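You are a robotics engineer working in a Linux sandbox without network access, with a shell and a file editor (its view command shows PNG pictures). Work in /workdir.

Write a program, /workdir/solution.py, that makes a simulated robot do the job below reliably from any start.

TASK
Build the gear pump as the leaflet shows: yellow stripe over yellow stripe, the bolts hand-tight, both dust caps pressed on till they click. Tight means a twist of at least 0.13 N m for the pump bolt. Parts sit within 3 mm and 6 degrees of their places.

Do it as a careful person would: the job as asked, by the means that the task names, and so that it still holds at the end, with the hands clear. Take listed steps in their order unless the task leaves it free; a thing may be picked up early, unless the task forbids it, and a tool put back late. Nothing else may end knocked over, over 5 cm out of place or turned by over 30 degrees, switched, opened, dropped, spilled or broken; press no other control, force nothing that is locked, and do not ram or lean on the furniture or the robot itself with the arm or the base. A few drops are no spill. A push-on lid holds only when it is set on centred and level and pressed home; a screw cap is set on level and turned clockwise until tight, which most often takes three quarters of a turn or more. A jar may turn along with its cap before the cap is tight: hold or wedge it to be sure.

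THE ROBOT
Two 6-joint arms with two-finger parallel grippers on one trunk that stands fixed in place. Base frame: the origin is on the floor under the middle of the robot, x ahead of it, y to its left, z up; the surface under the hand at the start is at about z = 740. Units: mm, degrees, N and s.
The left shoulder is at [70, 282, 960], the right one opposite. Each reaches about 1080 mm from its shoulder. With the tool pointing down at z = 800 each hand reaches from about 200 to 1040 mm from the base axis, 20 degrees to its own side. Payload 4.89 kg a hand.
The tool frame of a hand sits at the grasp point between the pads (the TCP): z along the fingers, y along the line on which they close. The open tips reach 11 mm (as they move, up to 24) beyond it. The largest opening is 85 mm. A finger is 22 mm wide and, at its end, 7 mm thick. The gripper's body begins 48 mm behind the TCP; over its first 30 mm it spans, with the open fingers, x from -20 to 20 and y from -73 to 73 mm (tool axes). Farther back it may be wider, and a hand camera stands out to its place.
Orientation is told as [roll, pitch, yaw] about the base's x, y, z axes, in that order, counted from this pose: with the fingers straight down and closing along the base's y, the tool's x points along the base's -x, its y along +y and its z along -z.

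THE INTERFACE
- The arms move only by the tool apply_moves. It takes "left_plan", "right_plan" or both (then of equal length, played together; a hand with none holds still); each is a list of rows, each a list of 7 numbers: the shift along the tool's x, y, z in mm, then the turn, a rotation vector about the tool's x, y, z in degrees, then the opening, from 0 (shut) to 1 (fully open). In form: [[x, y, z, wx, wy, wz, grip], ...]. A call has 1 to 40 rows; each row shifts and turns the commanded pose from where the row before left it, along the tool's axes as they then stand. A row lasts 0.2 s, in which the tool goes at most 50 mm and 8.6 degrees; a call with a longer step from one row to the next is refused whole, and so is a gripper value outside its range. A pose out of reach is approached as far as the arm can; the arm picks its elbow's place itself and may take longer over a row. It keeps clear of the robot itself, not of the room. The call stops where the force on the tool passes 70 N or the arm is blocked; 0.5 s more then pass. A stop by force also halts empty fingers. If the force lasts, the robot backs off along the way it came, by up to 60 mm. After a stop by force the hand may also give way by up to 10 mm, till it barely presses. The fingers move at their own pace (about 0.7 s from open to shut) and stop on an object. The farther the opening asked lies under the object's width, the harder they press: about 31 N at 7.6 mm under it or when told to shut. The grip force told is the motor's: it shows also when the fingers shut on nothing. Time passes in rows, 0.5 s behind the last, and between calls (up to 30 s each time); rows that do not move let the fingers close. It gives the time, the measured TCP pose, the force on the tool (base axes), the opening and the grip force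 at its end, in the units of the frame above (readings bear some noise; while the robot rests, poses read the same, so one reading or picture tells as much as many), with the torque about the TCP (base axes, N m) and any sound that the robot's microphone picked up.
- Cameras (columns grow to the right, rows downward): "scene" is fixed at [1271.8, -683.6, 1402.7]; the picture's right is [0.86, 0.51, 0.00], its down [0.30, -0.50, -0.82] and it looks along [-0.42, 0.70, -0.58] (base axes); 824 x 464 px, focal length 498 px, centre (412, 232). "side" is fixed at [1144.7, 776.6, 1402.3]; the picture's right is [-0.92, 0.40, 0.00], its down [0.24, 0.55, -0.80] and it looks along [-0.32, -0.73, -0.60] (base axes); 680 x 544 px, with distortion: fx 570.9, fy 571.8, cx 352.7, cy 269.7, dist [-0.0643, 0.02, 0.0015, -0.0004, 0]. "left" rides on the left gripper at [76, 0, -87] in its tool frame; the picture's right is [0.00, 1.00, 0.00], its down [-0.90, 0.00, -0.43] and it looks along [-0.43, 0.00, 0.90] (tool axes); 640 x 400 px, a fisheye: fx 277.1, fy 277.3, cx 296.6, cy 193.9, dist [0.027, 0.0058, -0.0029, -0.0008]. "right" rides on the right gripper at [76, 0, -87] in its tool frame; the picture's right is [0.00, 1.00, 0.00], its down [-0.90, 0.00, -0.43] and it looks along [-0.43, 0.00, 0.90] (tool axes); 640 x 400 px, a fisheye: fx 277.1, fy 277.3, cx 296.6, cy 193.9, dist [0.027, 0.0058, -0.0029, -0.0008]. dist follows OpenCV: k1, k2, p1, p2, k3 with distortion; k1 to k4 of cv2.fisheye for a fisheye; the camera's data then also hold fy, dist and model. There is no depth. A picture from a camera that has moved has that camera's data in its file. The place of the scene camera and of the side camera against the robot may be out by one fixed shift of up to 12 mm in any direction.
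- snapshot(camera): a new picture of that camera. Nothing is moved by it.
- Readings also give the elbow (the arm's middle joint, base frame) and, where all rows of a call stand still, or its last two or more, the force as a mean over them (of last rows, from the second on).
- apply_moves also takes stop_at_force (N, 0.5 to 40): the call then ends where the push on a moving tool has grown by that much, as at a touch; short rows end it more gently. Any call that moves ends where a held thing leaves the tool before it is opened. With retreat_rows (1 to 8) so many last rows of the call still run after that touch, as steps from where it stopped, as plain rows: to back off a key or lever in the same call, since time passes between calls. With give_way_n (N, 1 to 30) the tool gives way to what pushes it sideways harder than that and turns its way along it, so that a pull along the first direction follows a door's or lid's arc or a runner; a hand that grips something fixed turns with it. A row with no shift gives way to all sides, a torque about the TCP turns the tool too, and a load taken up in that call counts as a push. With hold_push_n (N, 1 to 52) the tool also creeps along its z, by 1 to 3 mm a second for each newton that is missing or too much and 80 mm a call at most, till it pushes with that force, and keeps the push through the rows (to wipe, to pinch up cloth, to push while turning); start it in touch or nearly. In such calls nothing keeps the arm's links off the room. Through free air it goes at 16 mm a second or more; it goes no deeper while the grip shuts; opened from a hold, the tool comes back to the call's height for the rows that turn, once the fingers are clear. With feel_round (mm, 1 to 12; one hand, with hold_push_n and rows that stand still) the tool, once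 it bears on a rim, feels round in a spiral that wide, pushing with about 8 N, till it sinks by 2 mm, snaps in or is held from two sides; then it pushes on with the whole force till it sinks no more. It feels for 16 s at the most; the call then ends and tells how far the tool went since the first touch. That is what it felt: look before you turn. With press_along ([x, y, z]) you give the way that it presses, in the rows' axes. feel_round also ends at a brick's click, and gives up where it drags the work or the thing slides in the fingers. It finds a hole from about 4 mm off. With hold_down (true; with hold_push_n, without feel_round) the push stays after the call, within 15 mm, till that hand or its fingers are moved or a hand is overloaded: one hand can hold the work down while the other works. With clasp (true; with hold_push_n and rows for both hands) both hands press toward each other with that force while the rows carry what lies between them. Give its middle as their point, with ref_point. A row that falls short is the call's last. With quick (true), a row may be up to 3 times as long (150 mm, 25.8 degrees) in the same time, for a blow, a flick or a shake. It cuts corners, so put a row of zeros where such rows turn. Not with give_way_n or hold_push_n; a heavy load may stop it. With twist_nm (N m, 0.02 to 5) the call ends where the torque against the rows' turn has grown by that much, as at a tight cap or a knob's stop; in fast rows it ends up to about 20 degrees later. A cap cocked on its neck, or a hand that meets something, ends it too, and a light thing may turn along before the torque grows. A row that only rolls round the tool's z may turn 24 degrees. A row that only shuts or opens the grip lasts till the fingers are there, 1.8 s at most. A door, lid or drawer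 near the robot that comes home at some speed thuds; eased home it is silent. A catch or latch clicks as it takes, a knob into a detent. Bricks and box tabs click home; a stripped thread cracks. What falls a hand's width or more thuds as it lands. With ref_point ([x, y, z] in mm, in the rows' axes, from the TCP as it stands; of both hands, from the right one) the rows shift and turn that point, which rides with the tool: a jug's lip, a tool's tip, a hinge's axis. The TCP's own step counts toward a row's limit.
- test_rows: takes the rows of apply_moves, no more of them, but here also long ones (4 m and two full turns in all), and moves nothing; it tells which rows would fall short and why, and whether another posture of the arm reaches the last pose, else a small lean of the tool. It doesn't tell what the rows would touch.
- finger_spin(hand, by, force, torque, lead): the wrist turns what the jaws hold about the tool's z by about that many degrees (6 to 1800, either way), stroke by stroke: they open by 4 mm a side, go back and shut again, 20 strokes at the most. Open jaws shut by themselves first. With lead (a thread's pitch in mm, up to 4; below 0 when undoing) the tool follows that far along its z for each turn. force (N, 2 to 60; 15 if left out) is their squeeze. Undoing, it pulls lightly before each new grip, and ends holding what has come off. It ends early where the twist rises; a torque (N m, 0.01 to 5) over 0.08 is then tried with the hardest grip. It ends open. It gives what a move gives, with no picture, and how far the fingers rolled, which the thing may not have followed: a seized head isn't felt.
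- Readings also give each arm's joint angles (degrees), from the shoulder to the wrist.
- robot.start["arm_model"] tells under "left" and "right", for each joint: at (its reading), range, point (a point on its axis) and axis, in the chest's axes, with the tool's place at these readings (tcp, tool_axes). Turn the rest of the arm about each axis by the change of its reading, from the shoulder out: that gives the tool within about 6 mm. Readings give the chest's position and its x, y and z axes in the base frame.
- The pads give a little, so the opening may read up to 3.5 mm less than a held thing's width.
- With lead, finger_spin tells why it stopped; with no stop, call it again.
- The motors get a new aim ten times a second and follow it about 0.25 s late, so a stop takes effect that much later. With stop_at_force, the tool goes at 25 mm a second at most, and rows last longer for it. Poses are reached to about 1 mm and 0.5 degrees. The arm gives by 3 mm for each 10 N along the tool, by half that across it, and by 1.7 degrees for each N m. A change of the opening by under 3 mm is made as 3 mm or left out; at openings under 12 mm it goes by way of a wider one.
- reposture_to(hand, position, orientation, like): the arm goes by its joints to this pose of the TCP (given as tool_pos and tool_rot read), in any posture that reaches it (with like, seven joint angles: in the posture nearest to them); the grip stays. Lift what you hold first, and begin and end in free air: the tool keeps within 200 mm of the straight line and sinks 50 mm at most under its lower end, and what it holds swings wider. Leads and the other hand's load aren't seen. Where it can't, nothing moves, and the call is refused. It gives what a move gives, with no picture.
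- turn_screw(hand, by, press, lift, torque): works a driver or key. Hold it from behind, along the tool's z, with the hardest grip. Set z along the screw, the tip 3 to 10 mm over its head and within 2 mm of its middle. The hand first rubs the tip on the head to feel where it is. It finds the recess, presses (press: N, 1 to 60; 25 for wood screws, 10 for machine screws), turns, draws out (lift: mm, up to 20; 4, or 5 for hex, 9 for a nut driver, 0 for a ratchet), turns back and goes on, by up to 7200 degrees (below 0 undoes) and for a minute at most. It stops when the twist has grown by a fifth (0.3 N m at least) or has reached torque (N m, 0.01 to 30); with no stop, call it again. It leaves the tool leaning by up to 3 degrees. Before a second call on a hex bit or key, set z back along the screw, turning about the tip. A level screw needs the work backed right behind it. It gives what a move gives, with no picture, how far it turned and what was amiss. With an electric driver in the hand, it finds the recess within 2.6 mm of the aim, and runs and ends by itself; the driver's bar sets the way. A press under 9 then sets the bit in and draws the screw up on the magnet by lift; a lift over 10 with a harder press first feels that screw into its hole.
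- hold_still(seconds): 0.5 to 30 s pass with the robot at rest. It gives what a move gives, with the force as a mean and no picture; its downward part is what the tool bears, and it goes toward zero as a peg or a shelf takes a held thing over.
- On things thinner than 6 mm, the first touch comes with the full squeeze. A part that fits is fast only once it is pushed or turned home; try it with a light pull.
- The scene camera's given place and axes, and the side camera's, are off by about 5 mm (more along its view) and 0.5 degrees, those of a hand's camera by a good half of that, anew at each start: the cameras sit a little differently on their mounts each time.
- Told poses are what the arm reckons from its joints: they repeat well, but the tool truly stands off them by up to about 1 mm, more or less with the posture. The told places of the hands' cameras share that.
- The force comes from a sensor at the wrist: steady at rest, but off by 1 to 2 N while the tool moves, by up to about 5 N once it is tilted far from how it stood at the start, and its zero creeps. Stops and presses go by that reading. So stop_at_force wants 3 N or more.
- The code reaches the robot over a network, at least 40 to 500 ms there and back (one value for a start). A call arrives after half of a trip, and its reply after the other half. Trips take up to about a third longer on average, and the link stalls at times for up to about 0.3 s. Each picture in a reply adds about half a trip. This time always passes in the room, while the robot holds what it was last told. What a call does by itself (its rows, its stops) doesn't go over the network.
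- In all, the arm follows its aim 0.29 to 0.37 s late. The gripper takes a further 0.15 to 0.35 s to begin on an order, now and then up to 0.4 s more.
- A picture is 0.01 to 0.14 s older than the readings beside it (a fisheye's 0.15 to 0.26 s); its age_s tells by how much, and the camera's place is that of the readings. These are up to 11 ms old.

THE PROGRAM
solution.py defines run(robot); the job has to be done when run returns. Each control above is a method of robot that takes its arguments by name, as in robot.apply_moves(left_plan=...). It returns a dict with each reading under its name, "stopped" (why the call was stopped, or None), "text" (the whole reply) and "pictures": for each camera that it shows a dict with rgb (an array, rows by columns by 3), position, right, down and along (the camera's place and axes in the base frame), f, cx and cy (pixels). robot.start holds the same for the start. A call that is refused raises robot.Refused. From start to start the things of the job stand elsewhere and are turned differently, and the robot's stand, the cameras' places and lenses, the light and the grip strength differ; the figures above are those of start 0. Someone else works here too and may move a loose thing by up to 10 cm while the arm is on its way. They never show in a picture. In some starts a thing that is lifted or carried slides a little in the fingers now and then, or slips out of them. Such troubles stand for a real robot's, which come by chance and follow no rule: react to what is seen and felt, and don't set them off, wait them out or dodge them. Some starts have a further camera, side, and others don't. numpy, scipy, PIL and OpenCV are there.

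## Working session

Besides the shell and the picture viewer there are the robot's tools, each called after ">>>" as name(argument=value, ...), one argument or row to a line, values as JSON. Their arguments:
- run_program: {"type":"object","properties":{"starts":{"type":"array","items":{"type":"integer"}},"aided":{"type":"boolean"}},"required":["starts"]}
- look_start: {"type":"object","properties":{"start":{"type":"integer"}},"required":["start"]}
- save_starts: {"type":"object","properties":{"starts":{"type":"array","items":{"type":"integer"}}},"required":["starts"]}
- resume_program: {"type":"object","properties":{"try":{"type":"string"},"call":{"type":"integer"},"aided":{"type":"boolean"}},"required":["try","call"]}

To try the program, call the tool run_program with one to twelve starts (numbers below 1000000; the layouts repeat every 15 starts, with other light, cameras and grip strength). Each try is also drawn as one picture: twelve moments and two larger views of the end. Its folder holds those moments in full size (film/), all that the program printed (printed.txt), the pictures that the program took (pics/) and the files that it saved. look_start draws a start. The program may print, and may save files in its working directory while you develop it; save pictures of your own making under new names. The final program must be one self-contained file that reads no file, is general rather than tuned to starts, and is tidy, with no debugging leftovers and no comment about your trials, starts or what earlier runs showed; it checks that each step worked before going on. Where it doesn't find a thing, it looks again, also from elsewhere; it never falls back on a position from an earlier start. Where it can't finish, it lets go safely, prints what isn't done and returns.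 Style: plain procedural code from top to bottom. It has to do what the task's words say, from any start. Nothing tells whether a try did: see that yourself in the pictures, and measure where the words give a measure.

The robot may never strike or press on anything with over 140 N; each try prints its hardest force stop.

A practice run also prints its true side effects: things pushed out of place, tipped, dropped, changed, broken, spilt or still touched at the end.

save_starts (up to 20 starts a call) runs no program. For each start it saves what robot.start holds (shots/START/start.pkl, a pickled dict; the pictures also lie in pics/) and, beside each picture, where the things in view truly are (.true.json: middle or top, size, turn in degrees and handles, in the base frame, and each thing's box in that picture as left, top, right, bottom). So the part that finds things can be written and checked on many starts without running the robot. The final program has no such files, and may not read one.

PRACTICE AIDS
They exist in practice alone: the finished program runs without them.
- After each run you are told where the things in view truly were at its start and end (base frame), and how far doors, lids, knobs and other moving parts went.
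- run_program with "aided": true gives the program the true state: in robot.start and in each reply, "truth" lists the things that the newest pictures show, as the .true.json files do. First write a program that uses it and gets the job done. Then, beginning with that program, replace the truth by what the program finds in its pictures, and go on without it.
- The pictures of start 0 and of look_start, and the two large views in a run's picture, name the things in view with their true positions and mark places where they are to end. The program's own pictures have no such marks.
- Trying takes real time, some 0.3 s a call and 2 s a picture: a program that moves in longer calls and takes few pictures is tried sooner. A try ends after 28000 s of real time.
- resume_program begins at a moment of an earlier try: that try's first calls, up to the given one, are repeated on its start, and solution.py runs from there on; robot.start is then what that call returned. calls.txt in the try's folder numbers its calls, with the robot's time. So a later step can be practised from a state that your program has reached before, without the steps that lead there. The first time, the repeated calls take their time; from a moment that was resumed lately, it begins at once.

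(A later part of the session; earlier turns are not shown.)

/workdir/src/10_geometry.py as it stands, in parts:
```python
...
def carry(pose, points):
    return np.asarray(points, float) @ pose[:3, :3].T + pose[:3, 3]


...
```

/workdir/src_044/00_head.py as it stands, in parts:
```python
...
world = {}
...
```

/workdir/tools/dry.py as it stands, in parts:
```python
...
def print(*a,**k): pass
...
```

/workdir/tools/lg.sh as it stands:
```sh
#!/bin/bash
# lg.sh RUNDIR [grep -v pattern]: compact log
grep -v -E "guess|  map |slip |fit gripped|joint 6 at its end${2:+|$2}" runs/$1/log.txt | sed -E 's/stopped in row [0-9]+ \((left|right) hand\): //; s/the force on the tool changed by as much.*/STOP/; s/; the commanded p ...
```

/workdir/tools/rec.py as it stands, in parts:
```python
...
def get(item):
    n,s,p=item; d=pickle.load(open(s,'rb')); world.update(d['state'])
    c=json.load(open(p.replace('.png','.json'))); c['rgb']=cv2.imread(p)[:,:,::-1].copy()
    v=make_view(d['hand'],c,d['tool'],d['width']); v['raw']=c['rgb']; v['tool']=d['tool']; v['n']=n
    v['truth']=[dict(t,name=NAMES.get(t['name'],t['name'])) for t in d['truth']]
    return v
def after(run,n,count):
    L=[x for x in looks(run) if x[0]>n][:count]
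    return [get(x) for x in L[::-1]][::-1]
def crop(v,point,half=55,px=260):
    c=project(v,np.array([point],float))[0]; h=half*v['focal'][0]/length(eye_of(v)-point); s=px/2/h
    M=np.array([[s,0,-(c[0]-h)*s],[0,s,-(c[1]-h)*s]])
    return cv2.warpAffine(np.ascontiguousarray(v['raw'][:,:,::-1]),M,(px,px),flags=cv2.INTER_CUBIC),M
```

>>> run_program(
  starts=[143,144,145,146,147,148,149,150,151,152,153,154],
  aided=true,
)

```text
start 143: the program ran to its end; ended at 1872 s after 702 calls; force stops 0; side effects: none; picture: runs/047_start143/film.png
truly, at the start (base frame, mm): bronze bushing middle [791.0, -153.0, 750.0], turned 46.0 degrees; bronze bushing middle [689.0, -204.0, 750.0], turned -35.0 degrees; bronze bushing middle [1005.0, -158.0, 750.0], turned -70.0 degrees; bronze bushing middle [604.0, -339.0, 750.0], turned -23.0 degrees; dowel pin middle [750.0, -281.0, 799.0], turned 90.0 degrees; dowel pin middle [750.0, -241.0, 799.0], turned 90.0 degrees; drive gear middle [894.0, -250.0, 790.0], turned -96.0 degrees; idler gear middle [750.0, -331.0, 813.0], turned 90.0 degrees; wear plate middle [838.0, -390.0, 753.0], turned 90.0 degrees; gear housing middle [1008.0, -71.0, 751.0], turned 153.0 degrees; pump cover middle [806.0, 303.0, 761.0], turned 132.0 degrees; blue dust cap middle [879.0, 49.0, 749.0], turned 152.0 degrees; red dust cap middle [719.0, 215.0, 749.0], turned -154.0 degrees; pump bolt middle [768.0, -102.0, 747.0], turned -95.0 degrees; pump bolt middle [876.0, 104.0, 747.0], turned 60.0 degrees; pump bolt middle [705.0, 30.0, 747.0], turned 152.0 degrees
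truly, at the end (base frame, mm): bronze bushing middle [860.0, -84.0, 842.0], turned 137.0 degrees; bronze bushing middle [860.0, -115.0, 842.0], turned 85.0 degrees; bronze bushing middle [860.0, -115.0, 800.0], turned -6.0 degrees; bronze bushing middle [860.0, -84.0, 800.0], turned -18.0 degrees; dowel pin middle [860.0, -54.0, 815.0], turned -90.0 degrees; dowel pin middle [860.0, -146.0, 815.0], turned -73.0 degrees; drive gear middle [860.0, -115.0, 804.0], turned -89.0 degrees; idler gear middle [860.0, -85.0, 823.0], turned 74.0 degrees; wear plate middle [861.0, -100.0, 806.0], turned 90.0 degrees; gear housing middle [861.0, -100.0, 821.0], turned 90.0 degrees; pump cover middle [861.0, -99.0, 854.0], turned 90.0 degrees; blue dust cap middle [846.0, -99.0, 870.0], turned -88.0 degrees; red dust cap middle [876.0, -99.0, 870.0], turned -135.0 degrees; pump bolt middle [879.0, -58.0, 834.0], turned -179.0 degrees; pump bolt middle [841.0, -58.0, 834.0], turned 98.0 degrees; pump bolt middle [879.0, -142.0, 834.0], turned -85.0 degrees
The pump is built.

start 144: the program ran to its end; ended at 1896 s after 651 calls; force stops 0; side effects: none; picture: runs/047_start144/film.png
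truly, at the start (base frame, mm): bronze bushing middle [844.0, -91.0, 750.0], turned -172.0 degrees; bronze bushing middle [983.0, -18.0, 750.0], turned 48.0 degrees; bronze bushing middle [599.0, -189.0, 750.0], turned -130.0 degrees; bronze bushing middle [908.0, -103.0, 750.0], turned 59.0 degrees; dowel pin middle [750.0, -131.0, 799.0], turned 90.0 degrees; dowel pin middle [750.0, -91.0, 799.0], turned 90.0 degrees; drive gear middle [851.0, -337.0, 790.0], turned 85.0 degrees; idler gear middle [750.0, -181.0, 813.0], turned 90.0 degrees; wear plate middle [836.0, -232.0, 753.0], turned 94.0 degrees; gear housing middle [986.0, 205.0, 751.0], turned 129.0 degrees; pump cover middle [868.0, 247.0, 761.0], turned -80.0 degrees; blue dust cap middle [699.0, 167.0, 749.0], turned 44.0 degrees; red dust cap middle [707.0, 255.0, 749.0], turned 23.0 degrees; pump bolt middle [878.0, 350.0, 747.0], turned 96.0 degrees; pump bolt middle [681.0, 354.0, 747.0], turned 122.0 degrees; pump bolt middle [994.0, 418.0, 747.0], turned 51.0 degrees
truly, at the end (base frame, mm): bronze bushing middle [860.0, 66.0, 800.0], turned 142.0 degrees; bronze bushing middle [860.0, 66.0, 842.0], turned 83.0 degrees; bronze bushing middle [860.0, 35.0, 800.0], turned -161.0 degrees; bronze bushing middle [860.0, 35.0, 842.0], turned 64.0 degrees; dowel pin middle [860.0, 96.0, 815.0], turned 110.0 degrees; dowel pin middle [860.0, 4.0, 815.0], turned 112.0 degrees; drive gear middle [860.0, 35.0, 804.0], turned 93.0 degrees; idler gear middle [860.0, 66.0, 823.0], turned 101.0 degrees; wear plate middle [860.0, 50.0, 806.0], turned 90.0 degrees; gear housing middle [860.0, 51.0, 821.0], turned 90.0 degrees; pump cover middle [860.0, 51.0, 854.0], turned 90.0 degrees; blue dust cap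 middle [845.0, 51.0, 870.0], turned -121.0 degrees; red dust cap middle [875.0, 51.0, 870.0], turned -112.0 degrees; pump bolt middle [879.0, 92.0, 834.0], turned 60.0 degrees; pump bolt middle [841.0, 8.0, 834.0], turned -148.0 degrees; pump bolt middle [879.0, 8.0, 834.0], turned 122.0 degrees
The pump is built.

start 145: the program ran to its end; ended at 2653 s after 616 calls; force stops 0; side effects: none; picture: runs/047_start145/film.png
truly, at the start (base frame, mm): bronze bushing middle [587.0, 274.0, 750.0], turned -6.0 degrees; bronze bushing middle [964.0, 185.0, 750.0], turned 91.0 degrees; bronze bushing middle [844.0, 269.0, 750.0], turned 71.0 degrees; bronze bushing middle [646.0, 171.0, 750.0], turned 153.0 degrees; dowel pin middle [950.0, 281.0, 799.0], turned -90.0 degrees; dowel pin middle [950.0, 241.0, 799.0], turned -90.0 degrees; drive gear middle [744.0, 237.0, 790.0], turned -23.0 degrees; idler gear middle [950.0, 331.0, 813.0], turned -90.0 degrees; wear plate middle [862.0, 390.0, 753.0], turned -90.0 degrees; gear housing middle [651.0, -37.0, 751.0], turned 53.0 degrees; pump cover middle [775.0, -218.0, 761.0], turned -36.0 degrees; blue dust cap middle [982.0, 82.0, 749.0], turned -76.0 degrees; red dust cap middle [802.0, -108.0, 749.0], turned 0.0 degrees; pump bolt middle [1015.0, -122.0, 747.0], turned 96.0 degrees; pump bolt middle [1017.0, -361.0, 747.0], turned -73.0 degrees; pump bolt middle [894.0, -244.0, 747.0], turned 40.0 degrees
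truly, at the end (base frame, mm): bronze bushing middle [840.0, 115.0, 800.0], turned 37.0 degrees; bronze bushing middle [840.0, 85.0, 842.0], turned -52.0 degrees; bronze bushing middle [840.0, 115.0, 842.0], turned 74.0 degrees; bronze bushing middle [840.0, 85.0, 800.0], turned -144.0 degrees; dowel pin middle [840.0, 54.0, 815.0], turned -93.0 degrees; dowel pin middle [840.0, 146.0, 815.0], turned -122.0 degrees; drive gear middle [840.0, 116.0, 804.0], turned 2.0 degrees; idler gear middle [841.0, 85.0, 823.0], turned -122.0 degrees; wear plate middle [840.0, 100.0, 806.0], turned -90.0 degrees; gear housing middle [840.0, 100.0, 821.0], turned 90.0 degrees; pump cover middle [840.0, 100.0, 854.0], turned -90.0 degrees; blue dust cap middle [982.0, 82.0, 749.0], turned -76.0 degrees; red dust cap middle [802.0, -108.0, 749.0], turned 0.0 degrees; pump bolt middle [1015.0, -122.0, 747.0], turned 96.0 degrees; pump bolt middle [1017.0, -361.0, 747.0], turned -73.0 degrees; pump bolt middle [821.0, 142.0, 834.0], turned 165.0 degrees
Trouble: the bolt is not tight on the cover
Trouble: the bolt is not tight on the cover
Trouble: the bolt is not tight on the cover
Trouble: the bolt is not tight on the cover
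Trouble: the bolt is not tight on the cover
Trouble: the bolt is not tight on the cover
Stopped: too many attempts at the bolt
Not done: bolt, bolt, bolt, bolt, red cap, blue cap

start 146: the program ran to its end; ended at 2502 s after 935 calls; force stops 1, the hardest at 70 N; side effects: none; picture: runs/047_start146/film.png
truly, at the start (base frame, mm): bronze bushing middle [905.0, -125.0, 750.0], turned 75.0 degrees; bronze bushing middle [770.0, -17.0, 750.0], turned -22.0 degrees; bronze bushing middle [1035.0, -103.0, 750.0], turned 11.0 degrees; bronze bushing middle [665.0, -67.0, 750.0], turned 13.0 degrees; dowel pin middle [750.0, -181.0, 799.0], turned 90.0 degrees; dowel pin middle [750.0, -141.0, 799.0], turned 90.0 degrees; drive gear middle [845.0, -155.0, 790.0], turned 92.0 degrees; idler gear middle [750.0, -231.0, 813.0], turned 90.0 degrees; wear plate middle [835.0, -294.0, 753.0], turned 90.0 degrees; gear housing middle [969.0, 223.0, 751.0], turned 80.0 degrees; pump cover middle [1032.0, 42.0, 761.0], turned 93.0 degrees; blue dust cap middle [833.0, 158.0, 749.0], turned -52.0 degrees; red dust cap middle [896.0, 271.0, 749.0], turned -100.0 degrees; pump bolt middle [996.0, 442.0, 747.0], turned 115.0 degrees; pump bolt middle [727.0, 190.0, 747.0], turned 136.0 degrees; pump bolt middle [686.0, 219.0, 747.0], turned 175.0 degrees
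truly, at the end (base frame, mm): bronze bushing middle [860.0, -15.0, 800.0], turned 69.0 degrees; bronze bushing middle [860.0, -16.0, 842.0], turned -157.0 degrees; bronze bushing middle [860.0, 15.0, 800.0], turned -105.0 degrees; bronze bushing middle [860.0, 15.0, 842.0], turned 103.0 degrees; dowel pin middle [860.0, 46.0, 815.0], turned -98.0 degrees; dowel pin middle [860.0, -46.0, 815.0], turned -92.0 degrees; drive gear middle [860.0, -15.0, 804.0], turned 94.0 degrees; idler gear middle [860.0, 16.0, 823.0], turned 69.0 degrees; wear plate middle [860.0, 0.0, 806.0], turned 90.0 degrees; gear housing middle [860.0, -1.0, 821.0], turned 90.0 degrees; pump cover middle [860.0, -1.0, 854.0], turned 90.0 degrees; blue dust cap middle [845.0, -1.0, 870.0], turned -52.0 degrees; red dust cap middle [875.0, -1.0, 870.0], turned -63.0 degrees; pump bolt middle [879.0, -42.0, 834.0], turned 118.0 degrees; pump bolt middle [841.0, -42.0, 834.0], turned -91.0 degrees; pump bolt middle [841.0, 42.0, 834.0], turned 138.0 degrees
Trouble: the bushing has left the fingers
Trouble: the bushing has left the fingers
Trouble: the bushing has left the fingers
Trouble: the housing has left the fingers
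Trouble: the bolt has left the fingers
The pump is built.

start 147: the program ran to its end; ended at 1821 s after 643 calls; force stops 0; side effects: none; picture: runs/047_start147/film.png
truly, at the start (base frame, mm): bronze bushing middle [728.0, -366.0, 750.0], turned -90.0 degrees; bronze bushing middle [983.0, -103.0, 750.0], turned -145.0 degrees; bronze bushing middle [991.0, 40.0, 750.0], turned -176.0 degrees; bronze bushing middle [857.0, -157.0, 750.0], turned 113.0 degrees; dowel pin middle [750.0, -181.0, 799.0], turned 90.0 degrees; dowel pin middle [750.0, -141.0, 799.0], turned 90.0 degrees; drive gear middle [748.0, -65.0, 790.0], turned 69.0 degrees; idler gear middle [750.0, -231.0, 813.0], turned 90.0 degrees; wear plate middle [839.0, -285.0, 753.0], turned 84.0 degrees; gear housing middle [908.0, 124.0, 751.0], turned -179.0 degrees; pump cover middle [1002.0, 324.0, 761.0], turned 88.0 degrees; blue dust cap middle [769.0, 48.0, 749.0], turned -141.0 degrees; red dust cap middle [886.0, 198.0, 749.0], turned 91.0 degrees; pump bolt middle [737.0, 317.0, 747.0], turned -147.0 degrees; pump bolt middle [721.0, 19.0, 747.0], turned 156.0 degrees; pump bolt middle [701.0, 182.0, 747.0], turned 154.0 degrees
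truly, at the end (base frame, mm): bronze bushing middle [860.0, -15.0, 800.0], turned -114.0 degrees; bronze bushing middle [860.0, -15.0, 842.0], turned -96.0 degrees; bronze bushing middle [860.0, 15.0, 842.0], turned 124.0 degrees; bronze bushing middle [860.0, 15.0, 800.0], turned 107.0 degrees; dowel pin middle [860.0, 46.0, 815.0], turned -96.0 degrees; dowel pin middle [860.0, -46.0, 815.0], turned -89.0 degrees; drive gear middle [860.0, -15.0, 804.0], turned 55.0 degrees; idler gear middle [860.0, 16.0, 823.0], turned 67.0 degrees; wear plate middle [860.0, 1.0, 806.0], turned 90.0 degrees; gear housing middle [860.0, 1.0, 821.0], turned 90.0 degrees; pump cover middle [860.0, 1.0, 854.0], turned 90.0 degrees; blue dust cap middle [845.0, 1.0, 870.0], turned -162.0 degrees; red dust cap middle [875.0, 1.0, 870.0], turned 129.0 degrees; pump bolt middle [841.0, 42.0, 834.0], turned 123.0 degrees; pump bolt middle [879.0, -42.0, 834.0], turned 119.0 degrees; pump bolt middle [841.0, -42.0, 834.0], turned -150.0 degrees
The pump is built.

start 148: the program ran to its end; ended at 1940 s after 696 calls; force stops 0; side effects: none; picture: runs/047_start148/film.png
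truly, at the start (base frame, mm): bronze bushing middle [774.0, 321.0, 750.0], turned -161.0 degrees; bronze bushing middle [810.0, 244.0, 750.0], turned -59.0 degrees; bronze bushing middle [753.0, 212.0, 750.0], turned 160.0 degrees; bronze bushing middle [706.0, 128.0, 750.0], turned -166.0 degrees; dowel pin middle [950.0, 281.0, 799.0], turned -90.0 degrees; dowel pin middle [950.0, 241.0, 799.0], turned -90.0 degrees; drive gear middle [626.0, 166.0, 790.0], turned 102.0 degrees; idler gear middle [950.0, 331.0, 813.0], turned -90.0 degrees; wear plate middle [864.0, 398.0, 753.0], turned -93.0 degrees; gear housing middle [663.0, 5.0, 751.0], turned 95.0 degrees; pump cover middle [1025.0, -332.0, 761.0], turned -94.0 degrees; blue dust cap middle [735.0, 1.0, 749.0], turned 97.0 degrees; red dust cap middle [759.0, -364.0, 749.0], turned -133.0 degrees; pump bolt middle [822.0, -127.0, 747.0], turned -55.0 degrees; pump bolt middle [829.0, -50.0, 747.0], turned -97.0 degrees; pump bolt middle [864.0, -381.0, 747.0], turned -77.0 degrees
truly, at the end (base frame, mm): bronze bushing middle [840.0, 84.0, 800.0], turned -127.0 degrees; bronze bushing middle [840.0, 85.0, 842.0], turned -29.0 degrees; bronze bushing middle [840.0, 116.0, 842.0], turned -109.0 degrees; bronze bushing middle [840.0, 115.0, 800.0], turned 172.0 degrees; dowel pin middle [840.0, 54.0, 815.0], turned -98.0 degrees; dowel pin middle [840.0, 146.0, 815.0], turned -105.0 degrees; drive gear middle [840.0, 116.0, 804.0], turned 175.0 degrees; idler gear middle [840.0, 85.0, 823.0], turned -120.0 degrees; wear plate middle [840.0, 100.0, 806.0], turned -90.0 degrees; gear housing middle [840.0, 100.0, 821.0], turned -90.0 degrees; pump cover middle [840.0, 100.0, 854.0], turned -91.0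 degrees; blue dust cap middle [855.0, 100.0, 870.0], turned 126.0 degrees; red dust cap middle [825.0, 100.0, 870.0], turned 106.0 degrees; pump bolt middle [859.0, 58.0, 834.0], turned -87.0 degrees; pump bolt middle [859.0, 142.0, 834.0], turned 44.0 degrees; pump bolt middle [821.0, 58.0, 834.0], turned -179.0 degrees
Trouble: the drive gear has left the fingers
Trouble: the fingers missed the cover
The pump is built.

start 149: the program ran to its end; ended at 1874 s after 677 calls; force stops 0; side effects: none; picture: runs/047_start149/film.png
truly, at the start (base frame, mm): bronze bushing middle [722.0, 186.0, 750.0], turned 81.0 degrees; bronze bushing middle [940.0, -194.0, 750.0], turned 92.0 degrees; bronze bushing middle [1045.0, -240.0, 750.0], turned 49.0 degrees; bronze bushing middle [871.0, -196.0, 750.0], turned 132.0 degrees; dowel pin middle [750.0, -181.0, 799.0], turned 90.0 degrees; dowel pin middle [750.0, -141.0, 799.0], turned 90.0 degrees; drive gear middle [746.0, -33.0, 790.0], turned 177.0 degrees; idler gear middle [750.0, -231.0, 813.0], turned 90.0 degrees; wear plate middle [838.0, -290.0, 753.0], turned 90.0 degrees; gear housing middle [941.0, 151.0, 751.0], turned -51.0 degrees; pump cover middle [995.0, 290.0, 761.0], turned -68.0 degrees; blue dust cap middle [823.0, 239.0, 749.0], turned 74.0 degrees; red dust cap middle [699.0, 129.0, 749.0], turned -31.0 degrees; pump bolt middle [691.0, 355.0, 747.0], turned -48.0 degrees; pump bolt middle [684.0, 54.0, 747.0], turned -135.0 degrees; pump bolt middle [1007.0, 28.0, 747.0], turned 82.0 degrees
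truly, at the end (base frame, mm): bronze bushing middle [860.0, -15.0, 842.0], turned -6.0 degrees; bronze bushing middle [860.0, 16.0, 800.0], turned 114.0 degrees; bronze bushing middle [860.0, 15.0, 842.0], turned 48.0 degrees; bronze bushing middle [860.0, -15.0, 800.0], turned 116.0 degrees; dowel pin middle [860.0, 46.0, 815.0], turned -98.0 degrees; dowel pin middle [860.0, -46.0, 815.0], turned -80.0 degrees; drive gear middle [861.0, -15.0, 804.0], turned 178.0 degrees; idler gear middle [859.0, 16.0, 823.0], turned 61.0 degrees; wear plate middle [860.0, 0.0, 806.0], turned 90.0 degrees; gear housing middle [860.0, 0.0, 821.0], turned -90.0 degrees; pump cover middle [860.0, -1.0, 854.0], turned 90.0 degrees; blue dust cap middle [845.0, -1.0, 870.0], turned -83.0 degrees; red dust cap middle [875.0, -1.0, 870.0], turned -46.0 degrees; pump bolt middle [841.0, 42.0, 834.0], turned 151.0 degrees; pump bolt middle [841.0, -42.0, 834.0], turned -156.0 degrees; pump bolt middle [879.0, -42.0, 834.0], turned 105.0 degrees
The pump is built.

start 150: the program ran to its end; ended at 1819 s after 622 calls; force stops 0; side effects: none; picture: runs/047_start150/film.png
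truly, at the start (base frame, mm): bronze bushing middle [739.0, -76.0, 750.0], turned -115.0 degrees; bronze bushing middle [863.0, -404.0, 750.0], turned 4.0 degrees; bronze bushing middle [977.0, -185.0, 750.0], turned 53.0 degrees; bronze bushing middle [686.0, -258.0, 750.0], turned 57.0 degrees; dowel pin middle [750.0, -181.0, 799.0], turned 90.0 degrees; dowel pin middle [750.0, -141.0, 799.0], turned 90.0 degrees; drive gear middle [740.0, 52.0, 790.0], turned 132.0 degrees; idler gear middle [750.0, -231.0, 813.0], turned 90.0 degrees; wear plate middle [841.0, -288.0, 753.0], turned 89.0 degrees; gear housing middle [950.0, 172.0, 751.0], turned 123.0 degrees; pump cover middle [940.0, 342.0, 761.0], turned 95.0 degrees; blue dust cap middle [628.0, 307.0, 749.0], turned -109.0 degrees; red dust cap middle [758.0, -11.0, 749.0], turned -148.0 degrees; pump bolt middle [680.0, 207.0, 747.0], turned -177.0 degrees; pump bolt middle [852.0, 314.0, 747.0], turned -1.0 degrees; pump bolt middle [971.0, 54.0, 747.0], turned -9.0 degrees
truly, at the end (base frame, mm): bronze bushing middle [860.0, -15.0, 800.0], turned -127.0 degrees; bronze bushing middle [860.0, 16.0, 800.0], turned 7.0 degrees; bronze bushing middle [860.0, 16.0, 842.0], turned 82.0 degrees; bronze bushing middle [860.0, -15.0, 842.0], turned 140.0 degrees; dowel pin middle [860.0, 46.0, 815.0], turned -102.0 degrees; dowel pin middle [860.0, -46.0, 815.0], turned -96.0 degrees; drive gear middle [860.0, -15.0, 804.0], turned 126.0 degrees; idler gear middle [860.0, 15.0, 823.0], turned 68.0 degrees; wear plate middle [860.0, 0.0, 806.0], turned 90.0 degrees; gear housing middle [860.0, 0.0, 821.0], turned 89.0 degrees; pump cover middle [860.0, 1.0, 854.0], turned 89.0 degrees; blue dust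 cap middle [845.0, 1.0, 870.0], turned 56.0 degrees; red dust cap middle [875.0, 1.0, 870.0], turned -41.0 degrees; pump bolt middle [879.0, -42.0, 834.0], turned 93.0 degrees; pump bolt middle [879.0, 42.0, 834.0], turned 57.0 degrees; pump bolt middle [841.0, -42.0, 834.0], turned -153.0 degrees
The pump is built.

start 151: the program ran to its end; ended at 1946 s after 747 calls; force stops 0; side effects: none; picture: runs/047_start151/film.png
truly, at the start (base frame, mm): bronze bushing middle [714.0, -25.0, 750.0], turned -63.0 degrees; bronze bushing middle [675.0, -264.0, 750.0], turned -144.0 degrees; bronze bushing middle [971.0, -20.0, 750.0], turned 151.0 degrees; bronze bushing middle [669.0, -82.0, 750.0], turned -86.0 degrees; dowel pin middle [750.0, -181.0, 799.0], turned 90.0 degrees; dowel pin middle [750.0, -141.0, 799.0], turned 90.0 degrees; drive gear middle [911.0, -225.0, 790.0], turned -85.0 degrees; idler gear middle [750.0, -231.0, 813.0], turned 90.0 degrees; wear plate middle [838.0, -290.0, 753.0], turned 90.0 degrees; gear housing middle [1087.0, 161.0, 751.0], turned -118.0 degrees; pump cover middle [963.0, 398.0, 761.0], turned 0.0 degrees; blue dust cap middle [702.0, 229.0, 749.0], turned 68.0 degrees; red dust cap middle [678.0, 186.0, 749.0], turned -62.0 degrees; pump bolt middle [794.0, -45.0, 747.0], turned -177.0 degrees; pump bolt middle [995.0, 43.0, 747.0], turned 132.0 degrees; pump bolt middle [647.0, 271.0, 747.0], turned 156.0 degrees
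truly, at the end (base frame, mm): bronze bushing middle [860.0, 16.0, 842.0], turned 116.0 degrees; bronze bushing middle [860.0, 15.0, 800.0], turned 137.0 degrees; bronze bushing middle [860.0, -15.0, 800.0], turned -174.0 degrees; bronze bushing middle [860.0, -15.0, 842.0], turned -167.0 degrees; dowel pin middle [860.0, 46.0, 815.0], turned -91.0 degrees; dowel pin middle [860.0, -46.0, 815.0], turned -90.0 degrees; drive gear middle [860.0, -15.0, 804.0], turned -51.0 degrees; idler gear middle [860.0, 16.0, 823.0], turned 69.0 degrees; wear plate middle [860.0, 0.0, 806.0], turned 90.0 degrees; gear housing middle [860.0, 0.0, 821.0], turned -90.0 degrees; pump cover middle [860.0, 0.0, 854.0], turned 90.0 degrees; blue dust cap middle [845.0, 0.0, 870.0], turned 91.0 degrees; red dust cap middle [875.0, 0.0, 870.0], turned 51.0 degrees; pump bolt middle [879.0, -42.0, 834.0], turned 58.0 degrees; pump bolt middle [879.0, 42.0, 834.0], turned 85.0 degrees; pump bolt middle [841.0, -42.0, 834.0], turned -149.0 degrees
The pump is built.

start 152: the program ran to its end; ended at 1908 s after 668 calls; force stops 0; side effects: none; picture: runs/047_start152/film.png
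truly, at the start (base frame, mm): bronze bushing middle [662.0, -75.0, 750.0], turned 160.0 degrees; bronze bushing middle [952.0, -58.0, 750.0], turned -50.0 degrees; bronze bushing middle [653.0, 231.0, 750.0], turned -148.0 degrees; bronze bushing middle [849.0, 49.0, 750.0], turned -133.0 degrees; dowel pin middle [950.0, 81.0, 799.0], turned -90.0 degrees; dowel pin middle [950.0, 41.0, 799.0], turned -90.0 degrees; drive gear middle [710.0, 338.0, 790.0], turned 172.0 degrees; idler gear middle [950.0, 131.0, 813.0], turned -90.0 degrees; wear plate middle [863.0, 196.0, 753.0], turned -89.0 degrees; gear housing middle [684.0, -245.0, 751.0], turned 122.0 degrees; pump cover middle [1009.0, -454.0, 761.0], turned 117.0 degrees; blue dust cap middle [859.0, -333.0, 749.0], turned -137.0 degrees; red dust cap middle [796.0, -326.0, 749.0], turned 92.0 degrees; pump bolt middle [871.0, -1.0, 747.0], turned 91.0 degrees; pump bolt middle [821.0, -260.0, 747.0], turned -94.0 degrees; pump bolt middle [791.0, -418.0, 747.0], turned 174.0 degrees
truly, at the end (base frame, mm): bronze bushing middle [840.0, -115.0, 842.0], turned -13.0 degrees; bronze bushing middle [840.0, -85.0, 800.0], turned -174.0 degrees; bronze bushing middle [840.0, -85.0, 842.0], turned -71.0 degrees; dowel pin middle [840.0, -146.0, 815.0], turned -60.0 degrees; dowel pin middle [840.0, -54.0, 815.0], turned -65.0 degrees; drive gear middle [840.0, -85.0, 804.0], turned -162.0 degrees; idler gear middle [840.0, -115.0, 823.0], turned -109.0 degrees; wear plate middle [839.0, -100.0, 806.0], turned -90.0 degrees; gear housing middle [841.0, -101.0, 822.0], turned 89.0 degrees; pump cover middle [841.0, -101.0, 854.0], turned -91.0 degrees; blue dust cap middle [859.0, -333.0, 749.0], turned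 -137.0 degrees; red dust cap middle [796.0, -326.0, 749.0], turned 92.0 degrees; pump bolt middle [859.0, -142.0, 834.0], turned 41.0 degrees; pump bolt middle [821.0, -142.0, 834.0], turned -141.0 degrees; pump bolt middle [821.0, -58.0, 834.0], turned 135.0 degrees; pump bolt middle [862.0, -58.0, 841.0], turned -165.0 degrees
Trouble: the bolt is not tight on the cover
Trouble: the bolt is not tight on the cover
Trouble: the bolt is not tight on the cover
Trouble: the bolt is not tight on the cover
Trouble: the bolt is not tight on the cover
Trouble: the bolt is not tight on the cover
Stopped: too many attempts at the bolt
Not done: bolt, red cap, blue cap

start 153: the program ran to its end; ended at 2413 s after 785 calls; force stops 0; side effects: none; picture: runs/047_start153/film.png
truly, at the start (base frame, mm): bronze bushing middle [852.0, -271.0, 750.0], turned 69.0 degrees; bronze bushing middle [1103.0, -200.0, 750.0], turned 123.0 degrees; bronze bushing middle [804.0, -29.0, 750.0], turned -103.0 degrees; bronze bushing middle [676.0, -105.0, 750.0], turned 165.0 degrees; dowel pin middle [750.0, -81.0, 799.0], turned 90.0 degrees; dowel pin middle [750.0, -41.0, 799.0], turned 90.0 degrees; drive gear middle [896.0, -51.0, 790.0], turned 72.0 degrees; idler gear middle [750.0, -131.0, 813.0], turned 90.0 degrees; wear plate middle [838.0, -186.0, 753.0], turned 96.0 degrees; gear housing middle [1035.0, 166.0, 751.0], turned 63.0 degrees; pump cover middle [970.0, 506.0, 761.0], turned -46.0 degrees; blue dust cap middle [836.0, 273.0, 749.0], turned 51.0 degrees; red dust cap middle [720.0, 290.0, 749.0], turned 103.0 degrees; pump bolt middle [750.0, 123.0, 747.0], turned -165.0 degrees; pump bolt middle [769.0, 208.0, 747.0], turned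 71.0 degrees; pump bolt middle [724.0, 30.0, 747.0], turned -93.0 degrees
truly, at the end (base frame, mm): bronze bushing middle [860.0, 115.0, 800.0], turned 56.0 degrees; bronze bushing middle [860.0, 115.0, 842.0], turned -138.0 degrees; bronze bushing middle [860.0, 84.0, 842.0], turned 152.0 degrees; bronze bushing middle [860.0, 84.0, 800.0], turned 130.0 degrees; dowel pin middle [860.0, 146.0, 815.0], turned 75.0 degrees; dowel pin middle [860.0, 54.0, 815.0], turned 86.0 degrees; drive gear middle [860.0, 84.0, 804.0], turned 58.0 degrees; idler gear middle [860.0, 115.0, 823.0], turned 98.0 degrees; wear plate middle [860.0, 100.0, 806.0], turned 90.0 degrees; gear housing middle [860.0, 99.0, 821.0], turned -90.0 degrees; pump cover middle [860.0, 99.0, 854.0], turned 90.0 degrees; blue dust cap middle [845.0, 99.0, 870.0], turned 50.0 degrees; red dust cap middle [875.0, 99.0, 870.0], turned 58.0 degrees; pump bolt middle [841.0, 58.0, 834.0], turned -154.0 degrees; pump bolt middle [879.0, 58.0, 834.0], turned -91.0 degrees; pump bolt middle [879.0, 142.0, 834.0], turned 59.0 degrees
Trouble: the wear plate has left the fingers
Trouble: the hand is caught
The pump is built.

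start 154: the program ran to its end; ended at 1765 s after 643 calls; force stops 0; side effects: none; picture: runs/047_start154/film.png
truly, at the start (base frame, mm): bronze bushing middle [907.0, 105.0, 750.0], turned -91.0 degrees; bronze bushing middle [1033.0, 229.0, 750.0], turned 85.0 degrees; bronze bushing middle [940.0, 360.0, 750.0], turned 32.0 degrees; bronze bushing middle [780.0, 269.0, 750.0], turned -116.0 degrees; dowel pin middle [950.0, 181.0, 799.0], turned -90.0 degrees; dowel pin middle [950.0, 141.0, 799.0], turned -90.0 degrees; drive gear middle [818.0, 156.0, 790.0], turned 70.0 degrees; idler gear middle [950.0, 231.0, 813.0], turned -90.0 degrees; wear plate middle [865.0, 295.0, 753.0], turned -85.0 degrees; gear housing middle [739.0, -197.0, 751.0], turned -31.0 degrees; pump cover middle [1062.0, -323.0, 761.0], turned -90.0 degrees; blue dust cap middle [775.0, -290.0, 749.0], turned -84.0 degrees; red dust cap middle [751.0, -46.0, 749.0], turned 179.0 degrees; pump bolt middle [838.0, -154.0, 747.0], turned 24.0 degrees; pump bolt middle [988.0, 32.0, 747.0], turned 12.0 degrees; pump bolt middle [792.0, -388.0, 747.0], turned -98.0 degrees
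truly, at the end (base frame, mm): bronze bushing middle [840.0, 15.0, 842.0], turned 146.0 degrees; bronze bushing middle [840.0, -16.0, 842.0], turned -15.0 degrees; bronze bushing middle [840.0, -15.0, 800.0], turned 19.0 degrees; bronze bushing middle [840.0, 15.0, 800.0], turned -77.0 degrees; dowel pin middle [840.0, -46.0, 815.0], turned -113.0 degrees; dowel pin middle [840.0, 46.0, 815.0], turned -119.0 degrees; drive gear middle [840.0, 15.0, 804.0], turned 84.0 degrees; idler gear middle [840.0, -16.0, 823.0], turned -106.0 degrees; wear plate middle [840.0, 0.0, 806.0], turned -90.0 degrees; gear housing middle [839.0, 0.0, 821.0], turned -90.0 degrees; pump cover middle [839.0, 0.0, 854.0], turned -91.0 degrees; blue dust cap middle [854.0, 0.0, 870.0], turned -92.0 degrees; red dust cap middle [824.0, 0.0, 870.0], turned 180.0 degrees; pump bolt middle [821.0, 42.0, 834.0], turned 111.0 degrees; pump bolt middle [859.0, 42.0, 834.0], turned 65.0 degrees; pump bolt middle [859.0, -42.0, 834.0], turned -84.0 degrees
The pump is built.
```

```bash
cd /workdir; W=230 tools/lg.sh 047_start145 "close in|in hand|gripped|!!" | awk '/STEP 11/,/STEP 12/' | head -40; cat dry/a.out dry/b.out | grep -v " ok .*\[\]$" | cut -c1-330; cat dry/a.out dry/b.out | wc -l
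```

```text
 364 750 STEP 11 bolt cpu 79
 364 750 plan bolt [894.67 -244.57 747.78] lying fit right tilt 38 cost 2.0 [821.32 141.59 801.89]
 383 794 felt left -0.8 force [0.1 -0.2 0.1] moment [-0.04 -0.05 -0.06] off [0.13 0.22] None
 389 814 touch left over -6.6
 391 818 spin tilt 0.0 [10.65 49.28 56.31 105.59 90. -4.46]
 395 862 spin [0.97 0.97 -0.33] 29.2 [-0.05, -0.14, 0.0] {'stopped': None, 't': 862.0, 'fingers rolled': 600.0, 'strokes': 5}
 399 907 spin [-1.03 0.47 0.27] 29.2 [-0.05, -0.11, -0.01] {'stopped': None, 't': 907.4, 'fingers rolled': 600.0, 'strokes': 5}
 403 953 spin [-0.23 0.27 1.07] 29.2 [-0.1, -0.11, -0.01] {'stopped': None, 't': 953.3, 'fingers rolled': 600.0, 'strokes': 5}
 407 998 spin [-0.33 -0.23 0.27] 29.2 [-0.05, -0.06, -0.01] {'stopped': None, 't': 998.2, 'fingers rolled': 600.0, 'strokes': 5}
 411 1044 spin [-0.73 0.37 1.37] 29.2 [-0.04, -0.09, 0.01] {'stopped': None, 't': 1044.3, 'fingers rolled': 600.0, 'strokes': 5}
 415 1090 spin [1.07 -0.03 0.27] 29.2 [-0.02, -0.03, 0.01] {'stopped': None, 't': 1090.0, 'fingers rolled': 600.0, 'strokes': 5}
 419 1100 touch left over -6.1
 424 1110 cover [0.1 0.74 -0.16] [-0.01 0. 0.38] share 0.77
 424 1110 cover stripe 0.53 0.08
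 424 1110 TROUBLE the bolt is not tight on the cover @ finish_part>finish_part
 427 1118 touch left over -6.2
 429 1122 spin tilt 0.0 [10.64 49.32 56.24 105.55 90. -4.]
 433 1167 spin [1.25 0.99 1.27] 29.2 [0.01, -0.06, 0.01] {'stopped': None, 't': 1166.6, 'fingers rolled': 600.0, 'strokes': 5}
 437 1212 spin [-0.75 0.29 0.87] 29.2 [-0.01, 0.0, 0.01] {'stopped': None, 't': 1212.3, 'fingers rolled': 600.0, 'strokes': 5}
 441 1258 spin [0.05 -0.51 0.27] 29.2 [-0.01, 0.01, 0.01] {'stopped': None, 't': 1258.1, 'fingers rolled': 600.0, 'strokes': 5}
 445 1303 spin [0.55 0.39 -1.13] 29.2 [-0.04, -0.01, 0.01] {'stopped': None, 't': 1303.4, 'fingers rolled': 600.0, 'strokes': 5}
 449 1349 spin [-0.45 -0.11 0.77] 29.2 [-0.07, -0.01, 0.01] {'stopped': None, 't': 1348.9, 'fingers rolled': 600.0, 'strokes': 5}
 453 1394 spin [-0.75 0.59 0.37] 28.9 [-0.02, 0.0, 0.01] {'stopped': None, 't': 1394.2, 'fingers rolled': 600.0, 'strokes': 5}
 457 1404 touch left over -6.2
 462 1413 cover [0.45 0.46 -0.14] [-0.06 -0.02 0.27] share 0.84
 462 1413 cover stripe 0.54 0.08
 462 1413 TROUBLE the bolt is not tight on the cover @ finish_part>finish_part
 465 1422 touch left over -6.5
 467 1426 spin tilt 0.0 [10.66 49.31 56.26 105.56 90. -4.08]
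 471 1471 spin [-0.26 1.31 0.77] 28.1 [0.0, 0.02, 0.02] {'stopped': None, 't': 1470.7, 'fingers rolled': 600.0, 'strokes': 5}
 475 1516 spin [0.64 0.61 -0.73] 25.9 [-0.02, 0.01, 0.03] {'stopped': None, 't': 1516.0, 'fingers rolled': 600.0, 'strokes': 5}
 479 1563 spin [0.64 0.61 0.97] 25.9 [0.03, 0.0, 0.01] {'stopped': None, 't': 1562.8, 'fingers rolled': 600.0, 'strokes': 5}
 483 1609 spin [-0.06 0.71 0.37] 25.9 [0.05, 0.01, 0.02] {'stopped': None, 't': 1609.4, 'fingers rolled': 600.0, 'strokes': 5}
 487 1655 spin [-0.46 0.21 -0.23] 25.9 [-0.01, 0.0, 0.03] {'stopped': None, 't': 1655.4, 'fingers rolled': 600.0, 'strokes': 5}
 491 1702 spin [0.64 0.11 1.17] 25.9 [0.09, -0.07, 0.02] {'stopped': None, 't': 1701.6, 'fingers rolled': 600.0, 'strokes': 5}
 495 1712 touch left over -6.6
 500 1721 cover [0.24 0.42 -0.16] [-0.05 -0.02 0.08] share 0.86
 500 1721 cover stripe 0.55 0.08
 500 1721 TROUBLE the bolt is not tight on the cover @ finish_part>finish_part
 503 1730 touch left over -6.5
112 046_start135 FAIL 0 too many attempts at the bushing plans 1 events 1 cpu 75 [(0, 'no grip on the bushing @ place_part>move_part'), (0, 'too many attempts at the bushing @ do_step')]
141 046_start140 FAIL 1 too many attempts at the bushing plans 3 events 1 cpu 88 [(1, 'no grip on the bushing @ place_part>move_part'), (1, 'too many attempts at the bushing @ do_step')]
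146 044_start121 FAIL 7 too many attempts at the housing plans 16 events 3 cpu 363 [(7, 'no grip on the housing @ place_part>move_part'), (7, 'too many attempts at the housing @ do_step')]
200 044_start127 FAIL 1 too many attempts at the bushing plans 2 events 1 cpu 80 [(1, 'no grip on the bushing @ place_part>move_part'), (1, 'too many attempts at the bushing @ do_step')]
209 046_start136 FAIL 8 too many attempts at the bushing plans 16 events 3 cpu 204 [(8, 'no grip on the bushing @ place_part>move_part'), (8, 'too many attempts at the bushing @ do_step')]
213 046_start140 FAIL 2 too many attempts at the dowel plans 4 events 2 cpu 88 [(2, 'no grip on the dowel @ place_part>move_part'), (2, 'too many attempts at the dowel @ do_step')]
214 046_start141 FAIL 3 too many attempts at the dowel plans 6 events 2 cpu 115 [(3, 'no grip on the dowel @ place_part>move_part'), (3, 'too many attempts at the dowel @ do_step')]
218 044_start121 FAIL 0 too many attempts at the bushing plans 5 events 1 cpu 239 [(0, 'no grip on the bushing @ move_part'), (0, 'no grip on the bushing @ place_part>move_part'), (0, 'too many attempts at the bushing @ do_step')]
238 046_start141 FAIL 0 too many attempts at the bushing plans 2 events 1 cpu 120 [(0, 'no grip on the bushing @ place_part>move_part'), (0, 'too many attempts at the bushing @ do_step')]
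242 044_start121 FAIL 2 too many attempts at the dowel plans 8 events 1 cpu 173 [(2, 'no grip on the dowel @ place_part>move_part'), (2, 'too many attempts at the dowel @ do_step')]
255 046_start134 FAIL 2 too many attempts at the dowel plans 5 events 1 cpu 112 [(2, 'no grip on the dowel @ place_part>move_part'), (2, 'too many attempts at the dowel @ do_step')]
120
```

```bash
cd /workdir && W=230 tools/lg.sh 047_start152 "close in|!!" | awk '/STEP 10/,/END/' | grep -v "^ *[0-9]* [0-9]* gripped" | head -72
```

```text
 358 787 STEP 10 cover cpu 88
 358 787 plan cover [1008.57 -452.67 761.] upright fit right tilt 28 cost 1.5 [839.28 -99.59 833.49]
 373 821 in hand [-0.34 0.08 0.01 -0.03 -0.33] 0.85 wide [-0.85 0.23 -0.12 -0.72 -0.26] 0.77 width 57.9
 373 821 true in hand: world [0.71 -0.38 0.3] tool [-0.19 0.71 -0.44] tilt 0 
 376 830 felt left -0.2 force [0.3 0. 1.6] moment [0.1 -0.09 -0.04] off [0.61 0.04] STOP
 380 840 touch right over -0.3
 385 847 cover [0.1 -0.03 -0.16] [-0.02 -0.04 -0.28] share 0.85
 385 847 cover stripe 0.53 0.08
 386 848 STEP 11 bolt cpu 91
 386 848 plan bolt [790.17 -417.39 747.78] lying fit right tilt 45 cost 1.3 [820.35 -57.64 802.79]
 400 879 in hand [0.12 0.01 0.01 0.03 0.05] 0.77 wide [0.12 0.04 0. 0.11 0.05] 0.77 width 9.3
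 400 879 true in hand: world [-0.25 -0.16 -0.88] tool [0.67 -0.27 0.59] tilt 0 
 403 887 felt left 0.9 force [1. -0.1 -0.6] moment [-0.26 -0.12 -0.08] off [0.1 0.26] None
 407 897 touch right over -0.6
 409 900 spin tilt 0.0 [16.33 54.63 46.21 100.84 90. 1.48]
 413 946 spin [0.85 -0.36 -1.68] 29.7 [0.07, -0.06, 0.0] {'stopped': None, 't': 946.3, 'fingers rolled': 600.0, 'strokes': 5}
 417 992 spin [0.35 -0.06 -1.78] 26.1 [0.0, -0.12, 0.01] {'stopped': None, 't': 991.9, 'fingers rolled': 600.0, 'strokes': 5}
 421 1024 spin [-0.25 -0.46 -0.38] 26.4 [0.05, -0.08, 0.0] {'stopped': 'the twist at the wrist rose to the torque asked for', 't': 1024.1, 'fingers rolled': 248.0, 'strokes': 4}
 425 1033 touch right over -6.6
 430 1043 cover [-0.01 -0. -0.12] [-0. -0.02 -0.16] share 0.87
 430 1043 cover stripe 0.53 0.08
 431 1044 STEP 12 bolt cpu 96
 431 1044 plan bolt [620. 149.87 747.78] lying fit left tilt 38 cost 2.3 [859.72 -141.07 801.75]
 446 1077 in hand [0.14 0.01 0.01 0.01 -0.05] 0.83 wide [-1.61 0.23 -0.84 2.91 -0.01] 0.73 width 9.3
 446 1077 true in hand: world [-1.37 -0.73 -0.] tool [0.17 -1.53 -0.18] tilt 0 
 449 1085 felt left 0.3 force [0.5 1.4 0.6] moment [0.12 0.14 0.05] off [0.46 -0.51] None
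 455 1104 touch right over -0.4
 457 1108 spin tilt 0.0 [10.11 55.22 45.1 100.31 90. -4.87]
 461 1152 spin [0.35 -0.71 -2.58] 29.7 [0.05, 0.04, 0.01] {'stopped': None, 't': 1152.3, 'fingers rolled': 600.0, 'strokes': 5}
 465 1198 spin [0.65 -0.21 -1.88] 29.1 [0.11, -0.05, 0.0] {'stopped': None, 't': 1198.5, 'fingers rolled': 600.0, 'strokes': 5}
 469 1230 spin [0.65 -0.71 -0.98] 29.7 [-0.06, -0.08, 0.0] {'stopped': 'the twist at the wrist rose to the torque asked for', 't': 1230.3, 'fingers rolled': 258.0, 'strokes': 4}
 473 1239 touch right over -6.4
 478 1248 cover [-0.05 -0.09 -0.1] [-0.01 0. -0.16] share 0.88
 478 1248 cover stripe 0.51 0.08
 479 1250 STEP 13 bolt cpu 100
 479 1250 plan bolt [820.26 -258.13 747.78] lying fit right tilt 15 cost 2.6 [820.16 -141.53 802.79]
 493 1275 in hand [-0.27 -0.02 -0.02 -0.04 0.29] 0.74 wide [-0.18 0.01 -0.17 -1.02 0.29] 0.77 width 9.3
 493 1275 true in hand: world [0.19 -0.62 -0.66] tool [0.67 -0.63 0.08] tilt 0 
 496 1283 felt left 0.1 force [0.3 -0.1 0.4] moment [-0.04 -0.23 -0.16] off [-0. -0.34] None
 500 1295 touch right over -0.6
 502 1298 spin tilt 0.0 [10.59 49.06 56.66 105.72 90. -4.38]
 506 1344 spin [0.54 -0.27 -1.68] 29.1 [0.08, -0.03, 0.0] {'stopped': None, 't': 1343.8, 'fingers rolled': 600.0, 'strokes': 5}
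 510 1390 spin [0.44 -0.57 -1.08] 28.8 [0.04, -0.01, 0.0] {'stopped': None, 't': 1389.6, 'fingers rolled': 600.0, 'strokes': 5}
 514 1421 spin [-0.06 -0.27 -1.38] 28.5 [0.06, -0.04, 0.0] {'stopped': 'the twist at the wrist rose to the torque asked for', 't': 1421.3, 'fingers rolled': 258.0, 'strokes': 4}
 518 1430 touch right over -6.6
 523 1440 cover [-0.03 0.11 -0.08] [0. 0. -0.05] share 0.88
 523 1440 cover stripe 0.49 0.08
 524 1441 STEP 14 bolt cpu 104
 524 1441 plan bolt [941.73 -156.52 747.78] lying fetch right tilt 33 cost 8.0 lying [695. -363. 744.6]
 538 1471 felt left -0.5 force [1. 1.1 1.2] moment [0.03 -0.05 0.02] off [-0.08 0.93] STOP
 540 1474 plan bolt [695. -325.13 747.78] lying fit right tilt 38 cost 2.5 [858.33 -57.53 802.79]
 554 1505 in hand [0.05 0.01 0. 0.04 -0.02] 0.91 wide [0.2 -0.54 0.66 0.72 -0.03] 0.88 width 9.3
 554 1505 true in hand: world [-36.36 -0.45 -78.85] tool [82.56 -0.49 26.89] tilt 0 
 557 1513 felt left -0.5 force [0. 0.7 0.] moment [-0.23 -0.23 -0.14] off [0.57 0.26] None
 561 1524 touch right over 1.5
 563 1527 spin tilt 0.0 [15.63 62.04 31.91 93.95 90. 0.54]
 567 1563 spin [-1.03 -0.47 -0.68] 29.7 [0.01, -0.14, 0.0] {'stopped': 'it turns too hard, or the strokes slip, at about 0.28 N m', 't': 1562.8, 'fingers rolled': 202.0, 'strokes': 4}
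 571 1572 touch right over 1.4
 576 1581 cover [0.73 0.4 -0.08] [-0.03 0.01 -0.85] share 0.85
 576 1581 cover stripe 0.48 0.08
 576 1581 TROUBLE the bolt is not tight on the cover @ finish_part>finish_part
 579 1588 touch right over 1.4
 581 1592 spin tilt 0.0 [15.55 62.13 31.72 93.86 90. 1.26]
 585 1627 spin [-2.1 0.36 -0.98] 29.7 [0.04, -0.17, 0.01] {'stopped': 'it turns too hard, or the strokes slip, at about 0.28 N m', 't': 1627.0, 'fingers rolled': 203.0, 'strokes': 4}
 589 1636 touch right over 1.5
 594 1645 cover [0.86 0.41 -0.08] [-0.03 0.05 -0.68] share 0.89
 594 1645 cover stripe 0.48 0.08
 594 1645 TROUBLE the bolt is not tight on the cover @ finish_part>finish_part
 597 1652 touch right over 1.7
 599 1656 spin tilt 0.0 [15.54 62.1 31.79 93.89 90. 1.09]
 603 1691 spin [-1.49 0.03 -1.18] 29.7 [0.13, -0.1, -0.01] {'stopped': 'it turns too hard, or the strokes slip, at about 0.28 N m', 't': 1690.9, 'fingers rolled': 202.0, 'strokes': 4}
 607 1700 touch right over 1.6
```

```bash
cd /workdir && ls -d runs/03[7-9]* runs/04[0-3]*; cat tools/exp1.py; for r in runs/03[7-9]* runs/040*; do echo "== $r"; grep -v guess $r/log.txt 2>/dev/null | cut -c1-230 | tail -12; done
```

```text
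runs/037_start112
runs/038_start112
runs/039_start112
runs/040_start112
runs/041_start112
runs/042_start112
runs/043_start112


def say(text):
    r = world["robot"].snapshot(camera="scene")
    T = [t for t in r["truth"] if t["name"] in ("pump bolt",) and t["centre"][2] > 790 and t["centre"][0] > 860 and t["centre"][1] > -100]
    P = [t["centre"] for t in r["truth"] if t["name"] in ("pump cover", "gear housing", "wear plate")]
    print(text, tool_pose("right")[:3, 3], force_on("right"), opening("right"), [(t["centre"], t["yaw"], t["tilt"]) for t in T], np.ravel(P).astype(int), flush=True)


def build():
    saved, DEV["calls"] = pickle.load(open("/workdir/runs/036_start112/made.pkl", "rb"))
    world.update(saved)
    hand = "right"
    world["grip"]["right"] = 0
    say("start")
    set_grip(hand, 28)
    say("open")
    world["robot"].hold_still(seconds=1)
    say("later")
    draw_back(hand)
    say("back")
    raise Trouble("end")


def clear_the_hands():
    pass
== runs/037_start112
  File "solution.py", line 2177, in run
    stage()
    ~~~~~^^
  File "solution.py", line 2412, in build
    say("start")
    ~~~^^^^^^^^^
  File "solution.py", line 2404, in say
    print(text, "%.0f" % r["t"], [(t["name"][-5:], t["centre"], t["yaw"], t["tilt"]) for t in T], flush=True)
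                         ~^^^^^
KeyError: 't'

 546   1340 END 4 left; pics 1 cpu 1
== runs/038_start112
 550   1343    cover [-0.05 -0.59 -0.05] [-0.05  0.02 -0.57] share 0.77
 550   1343    cover stripe 0.49 0.08
 552   1350    touch right over 1.7
 562   1360    !! finger_spin stopped: it turns too hard, or the strokes slip, at about 0.27 N m heard: None 
 570   1395    !! finger_spin stopped: it turns too hard, or the strokes slip, at about 0.27 N m heard: None 
 578   1430    !! finger_spin stopped: the twist at the wrist rose to the torque asked for heard: None 
 590   1478 END 4 left; pics 13 cpu 2
== runs/039_start112
 557   1406    !! finger_spin stopped: it turns too hard, or the strokes slip, at about 0.28 N m heard: None 
 559   1437    !! finger_spin stopped: it turns too hard, or the strokes slip, at about 0.27 N m heard: None 
 561   1467    !! finger_spin stopped: the twist at the wrist rose to the torque asked for heard: None 
 567   1542 END 4 left; pics 8 cpu 2
== runs/040_start112
 569   1341   TROUBLE end @ build
 569   1341 END 4 left; pics 13 cpu 1
```

```bash
cd /workdir && grep -E "!!" runs/047_start145/log.txt | cut -c1-200 | head -5; cat > tools/t74.py <<'E'
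exec(open('/workdir/tools/rec.py').read())
ims=[]
for run,ns in (('047_start152',(554,576,594)),('047_start145',(380,424))):
    for n in ns:
        v=after(run,n-1,1)[0]
        b=[t for t in v['truth'] if t['name'] in('bolt','cover','housing','wear plate')]
        print(run,v['n'],[(t['name'],t['centre'],t['tilt'],t.get('turn')) for t in b if t['centre'][2]>790])
        c=carry(world['pump'][v['hand']],(0,0,125))
        ims.append(crop(v,c,75,480)[0])
print(b[0])
cv2.imwrite('/tmp/a.png',np.vstack([np.hstack(ims[:3]),np.hstack(ims[3:]+[ims[0]*0])]))
E
python tools/t74.py
```

```text
047_start152 554 [('wear plate', [840.0, -100.0, 806.0], 0, None), ('housing', [840.0, -100.0, 821.0], 0, None), ('cover', [840.0, -100.0, 854.0], 0, None), ('bolt', [859.0, -142.0, 834.0], 0, None), ('bolt', [821.0, -142.0, 834.0], 0, None), ('bolt', [821.0, -58.0, 834.0], 0, None)]
047_start152 576 [('wear plate', [839.0, -100.0, 806.0], 0, None), ('housing', [841.0, -101.0, 822.0], 0, None), ('cover', [840.0, -101.0, 854.0], 0, None), ('bolt', [859.0, -142.0, 834.0], 0, None), ('bolt', [821.0, -142.0, 834.0], 0, None), ('bolt', [821.0, -58.0, 834.0], 0, None)]
047_start152 594 [('wear plate', [839.0, -100.0, 806.0], 0, None), ('housing', [841.0, -101.0, 822.0], 0, None), ('cover', [840.0, -101.0, 854.0], 0, None), ('bolt', [859.0, -142.0, 834.0], 0, None), ('bolt', [821.0, -142.0, 834.0], 0, None), ('bolt', [821.0, -58.0, 834.0], 0, None)]
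047_start145 380 [('wear plate', [840.0, 100.0, 806.0], 0, None), ('housing', [840.0, 99.0, 821.0], 0, None), ('cover', [840.0, 99.0, 854.0], 0, None), ('bolt', [821.0, 141.0, 912.0], 0, None)]
047_start145 424 [('wear plate', [840.0, 100.0, 806.0], 0, None), ('housing', [840.0, 100.0, 821.0], 0, None), ('cover', [840.0, 99.0, 854.0], 0, None), ('bolt', [822.0, 141.0, 834.0], 1, None)]
{'name': 'wear plate', 'centre': [840.0, 100.0, 806.0], 'size': [108.0, 58.0, 8.0], 'yaw': -90.0, 'tilt': 0, 'foot_top_z': [802.0, 810.0]}
```

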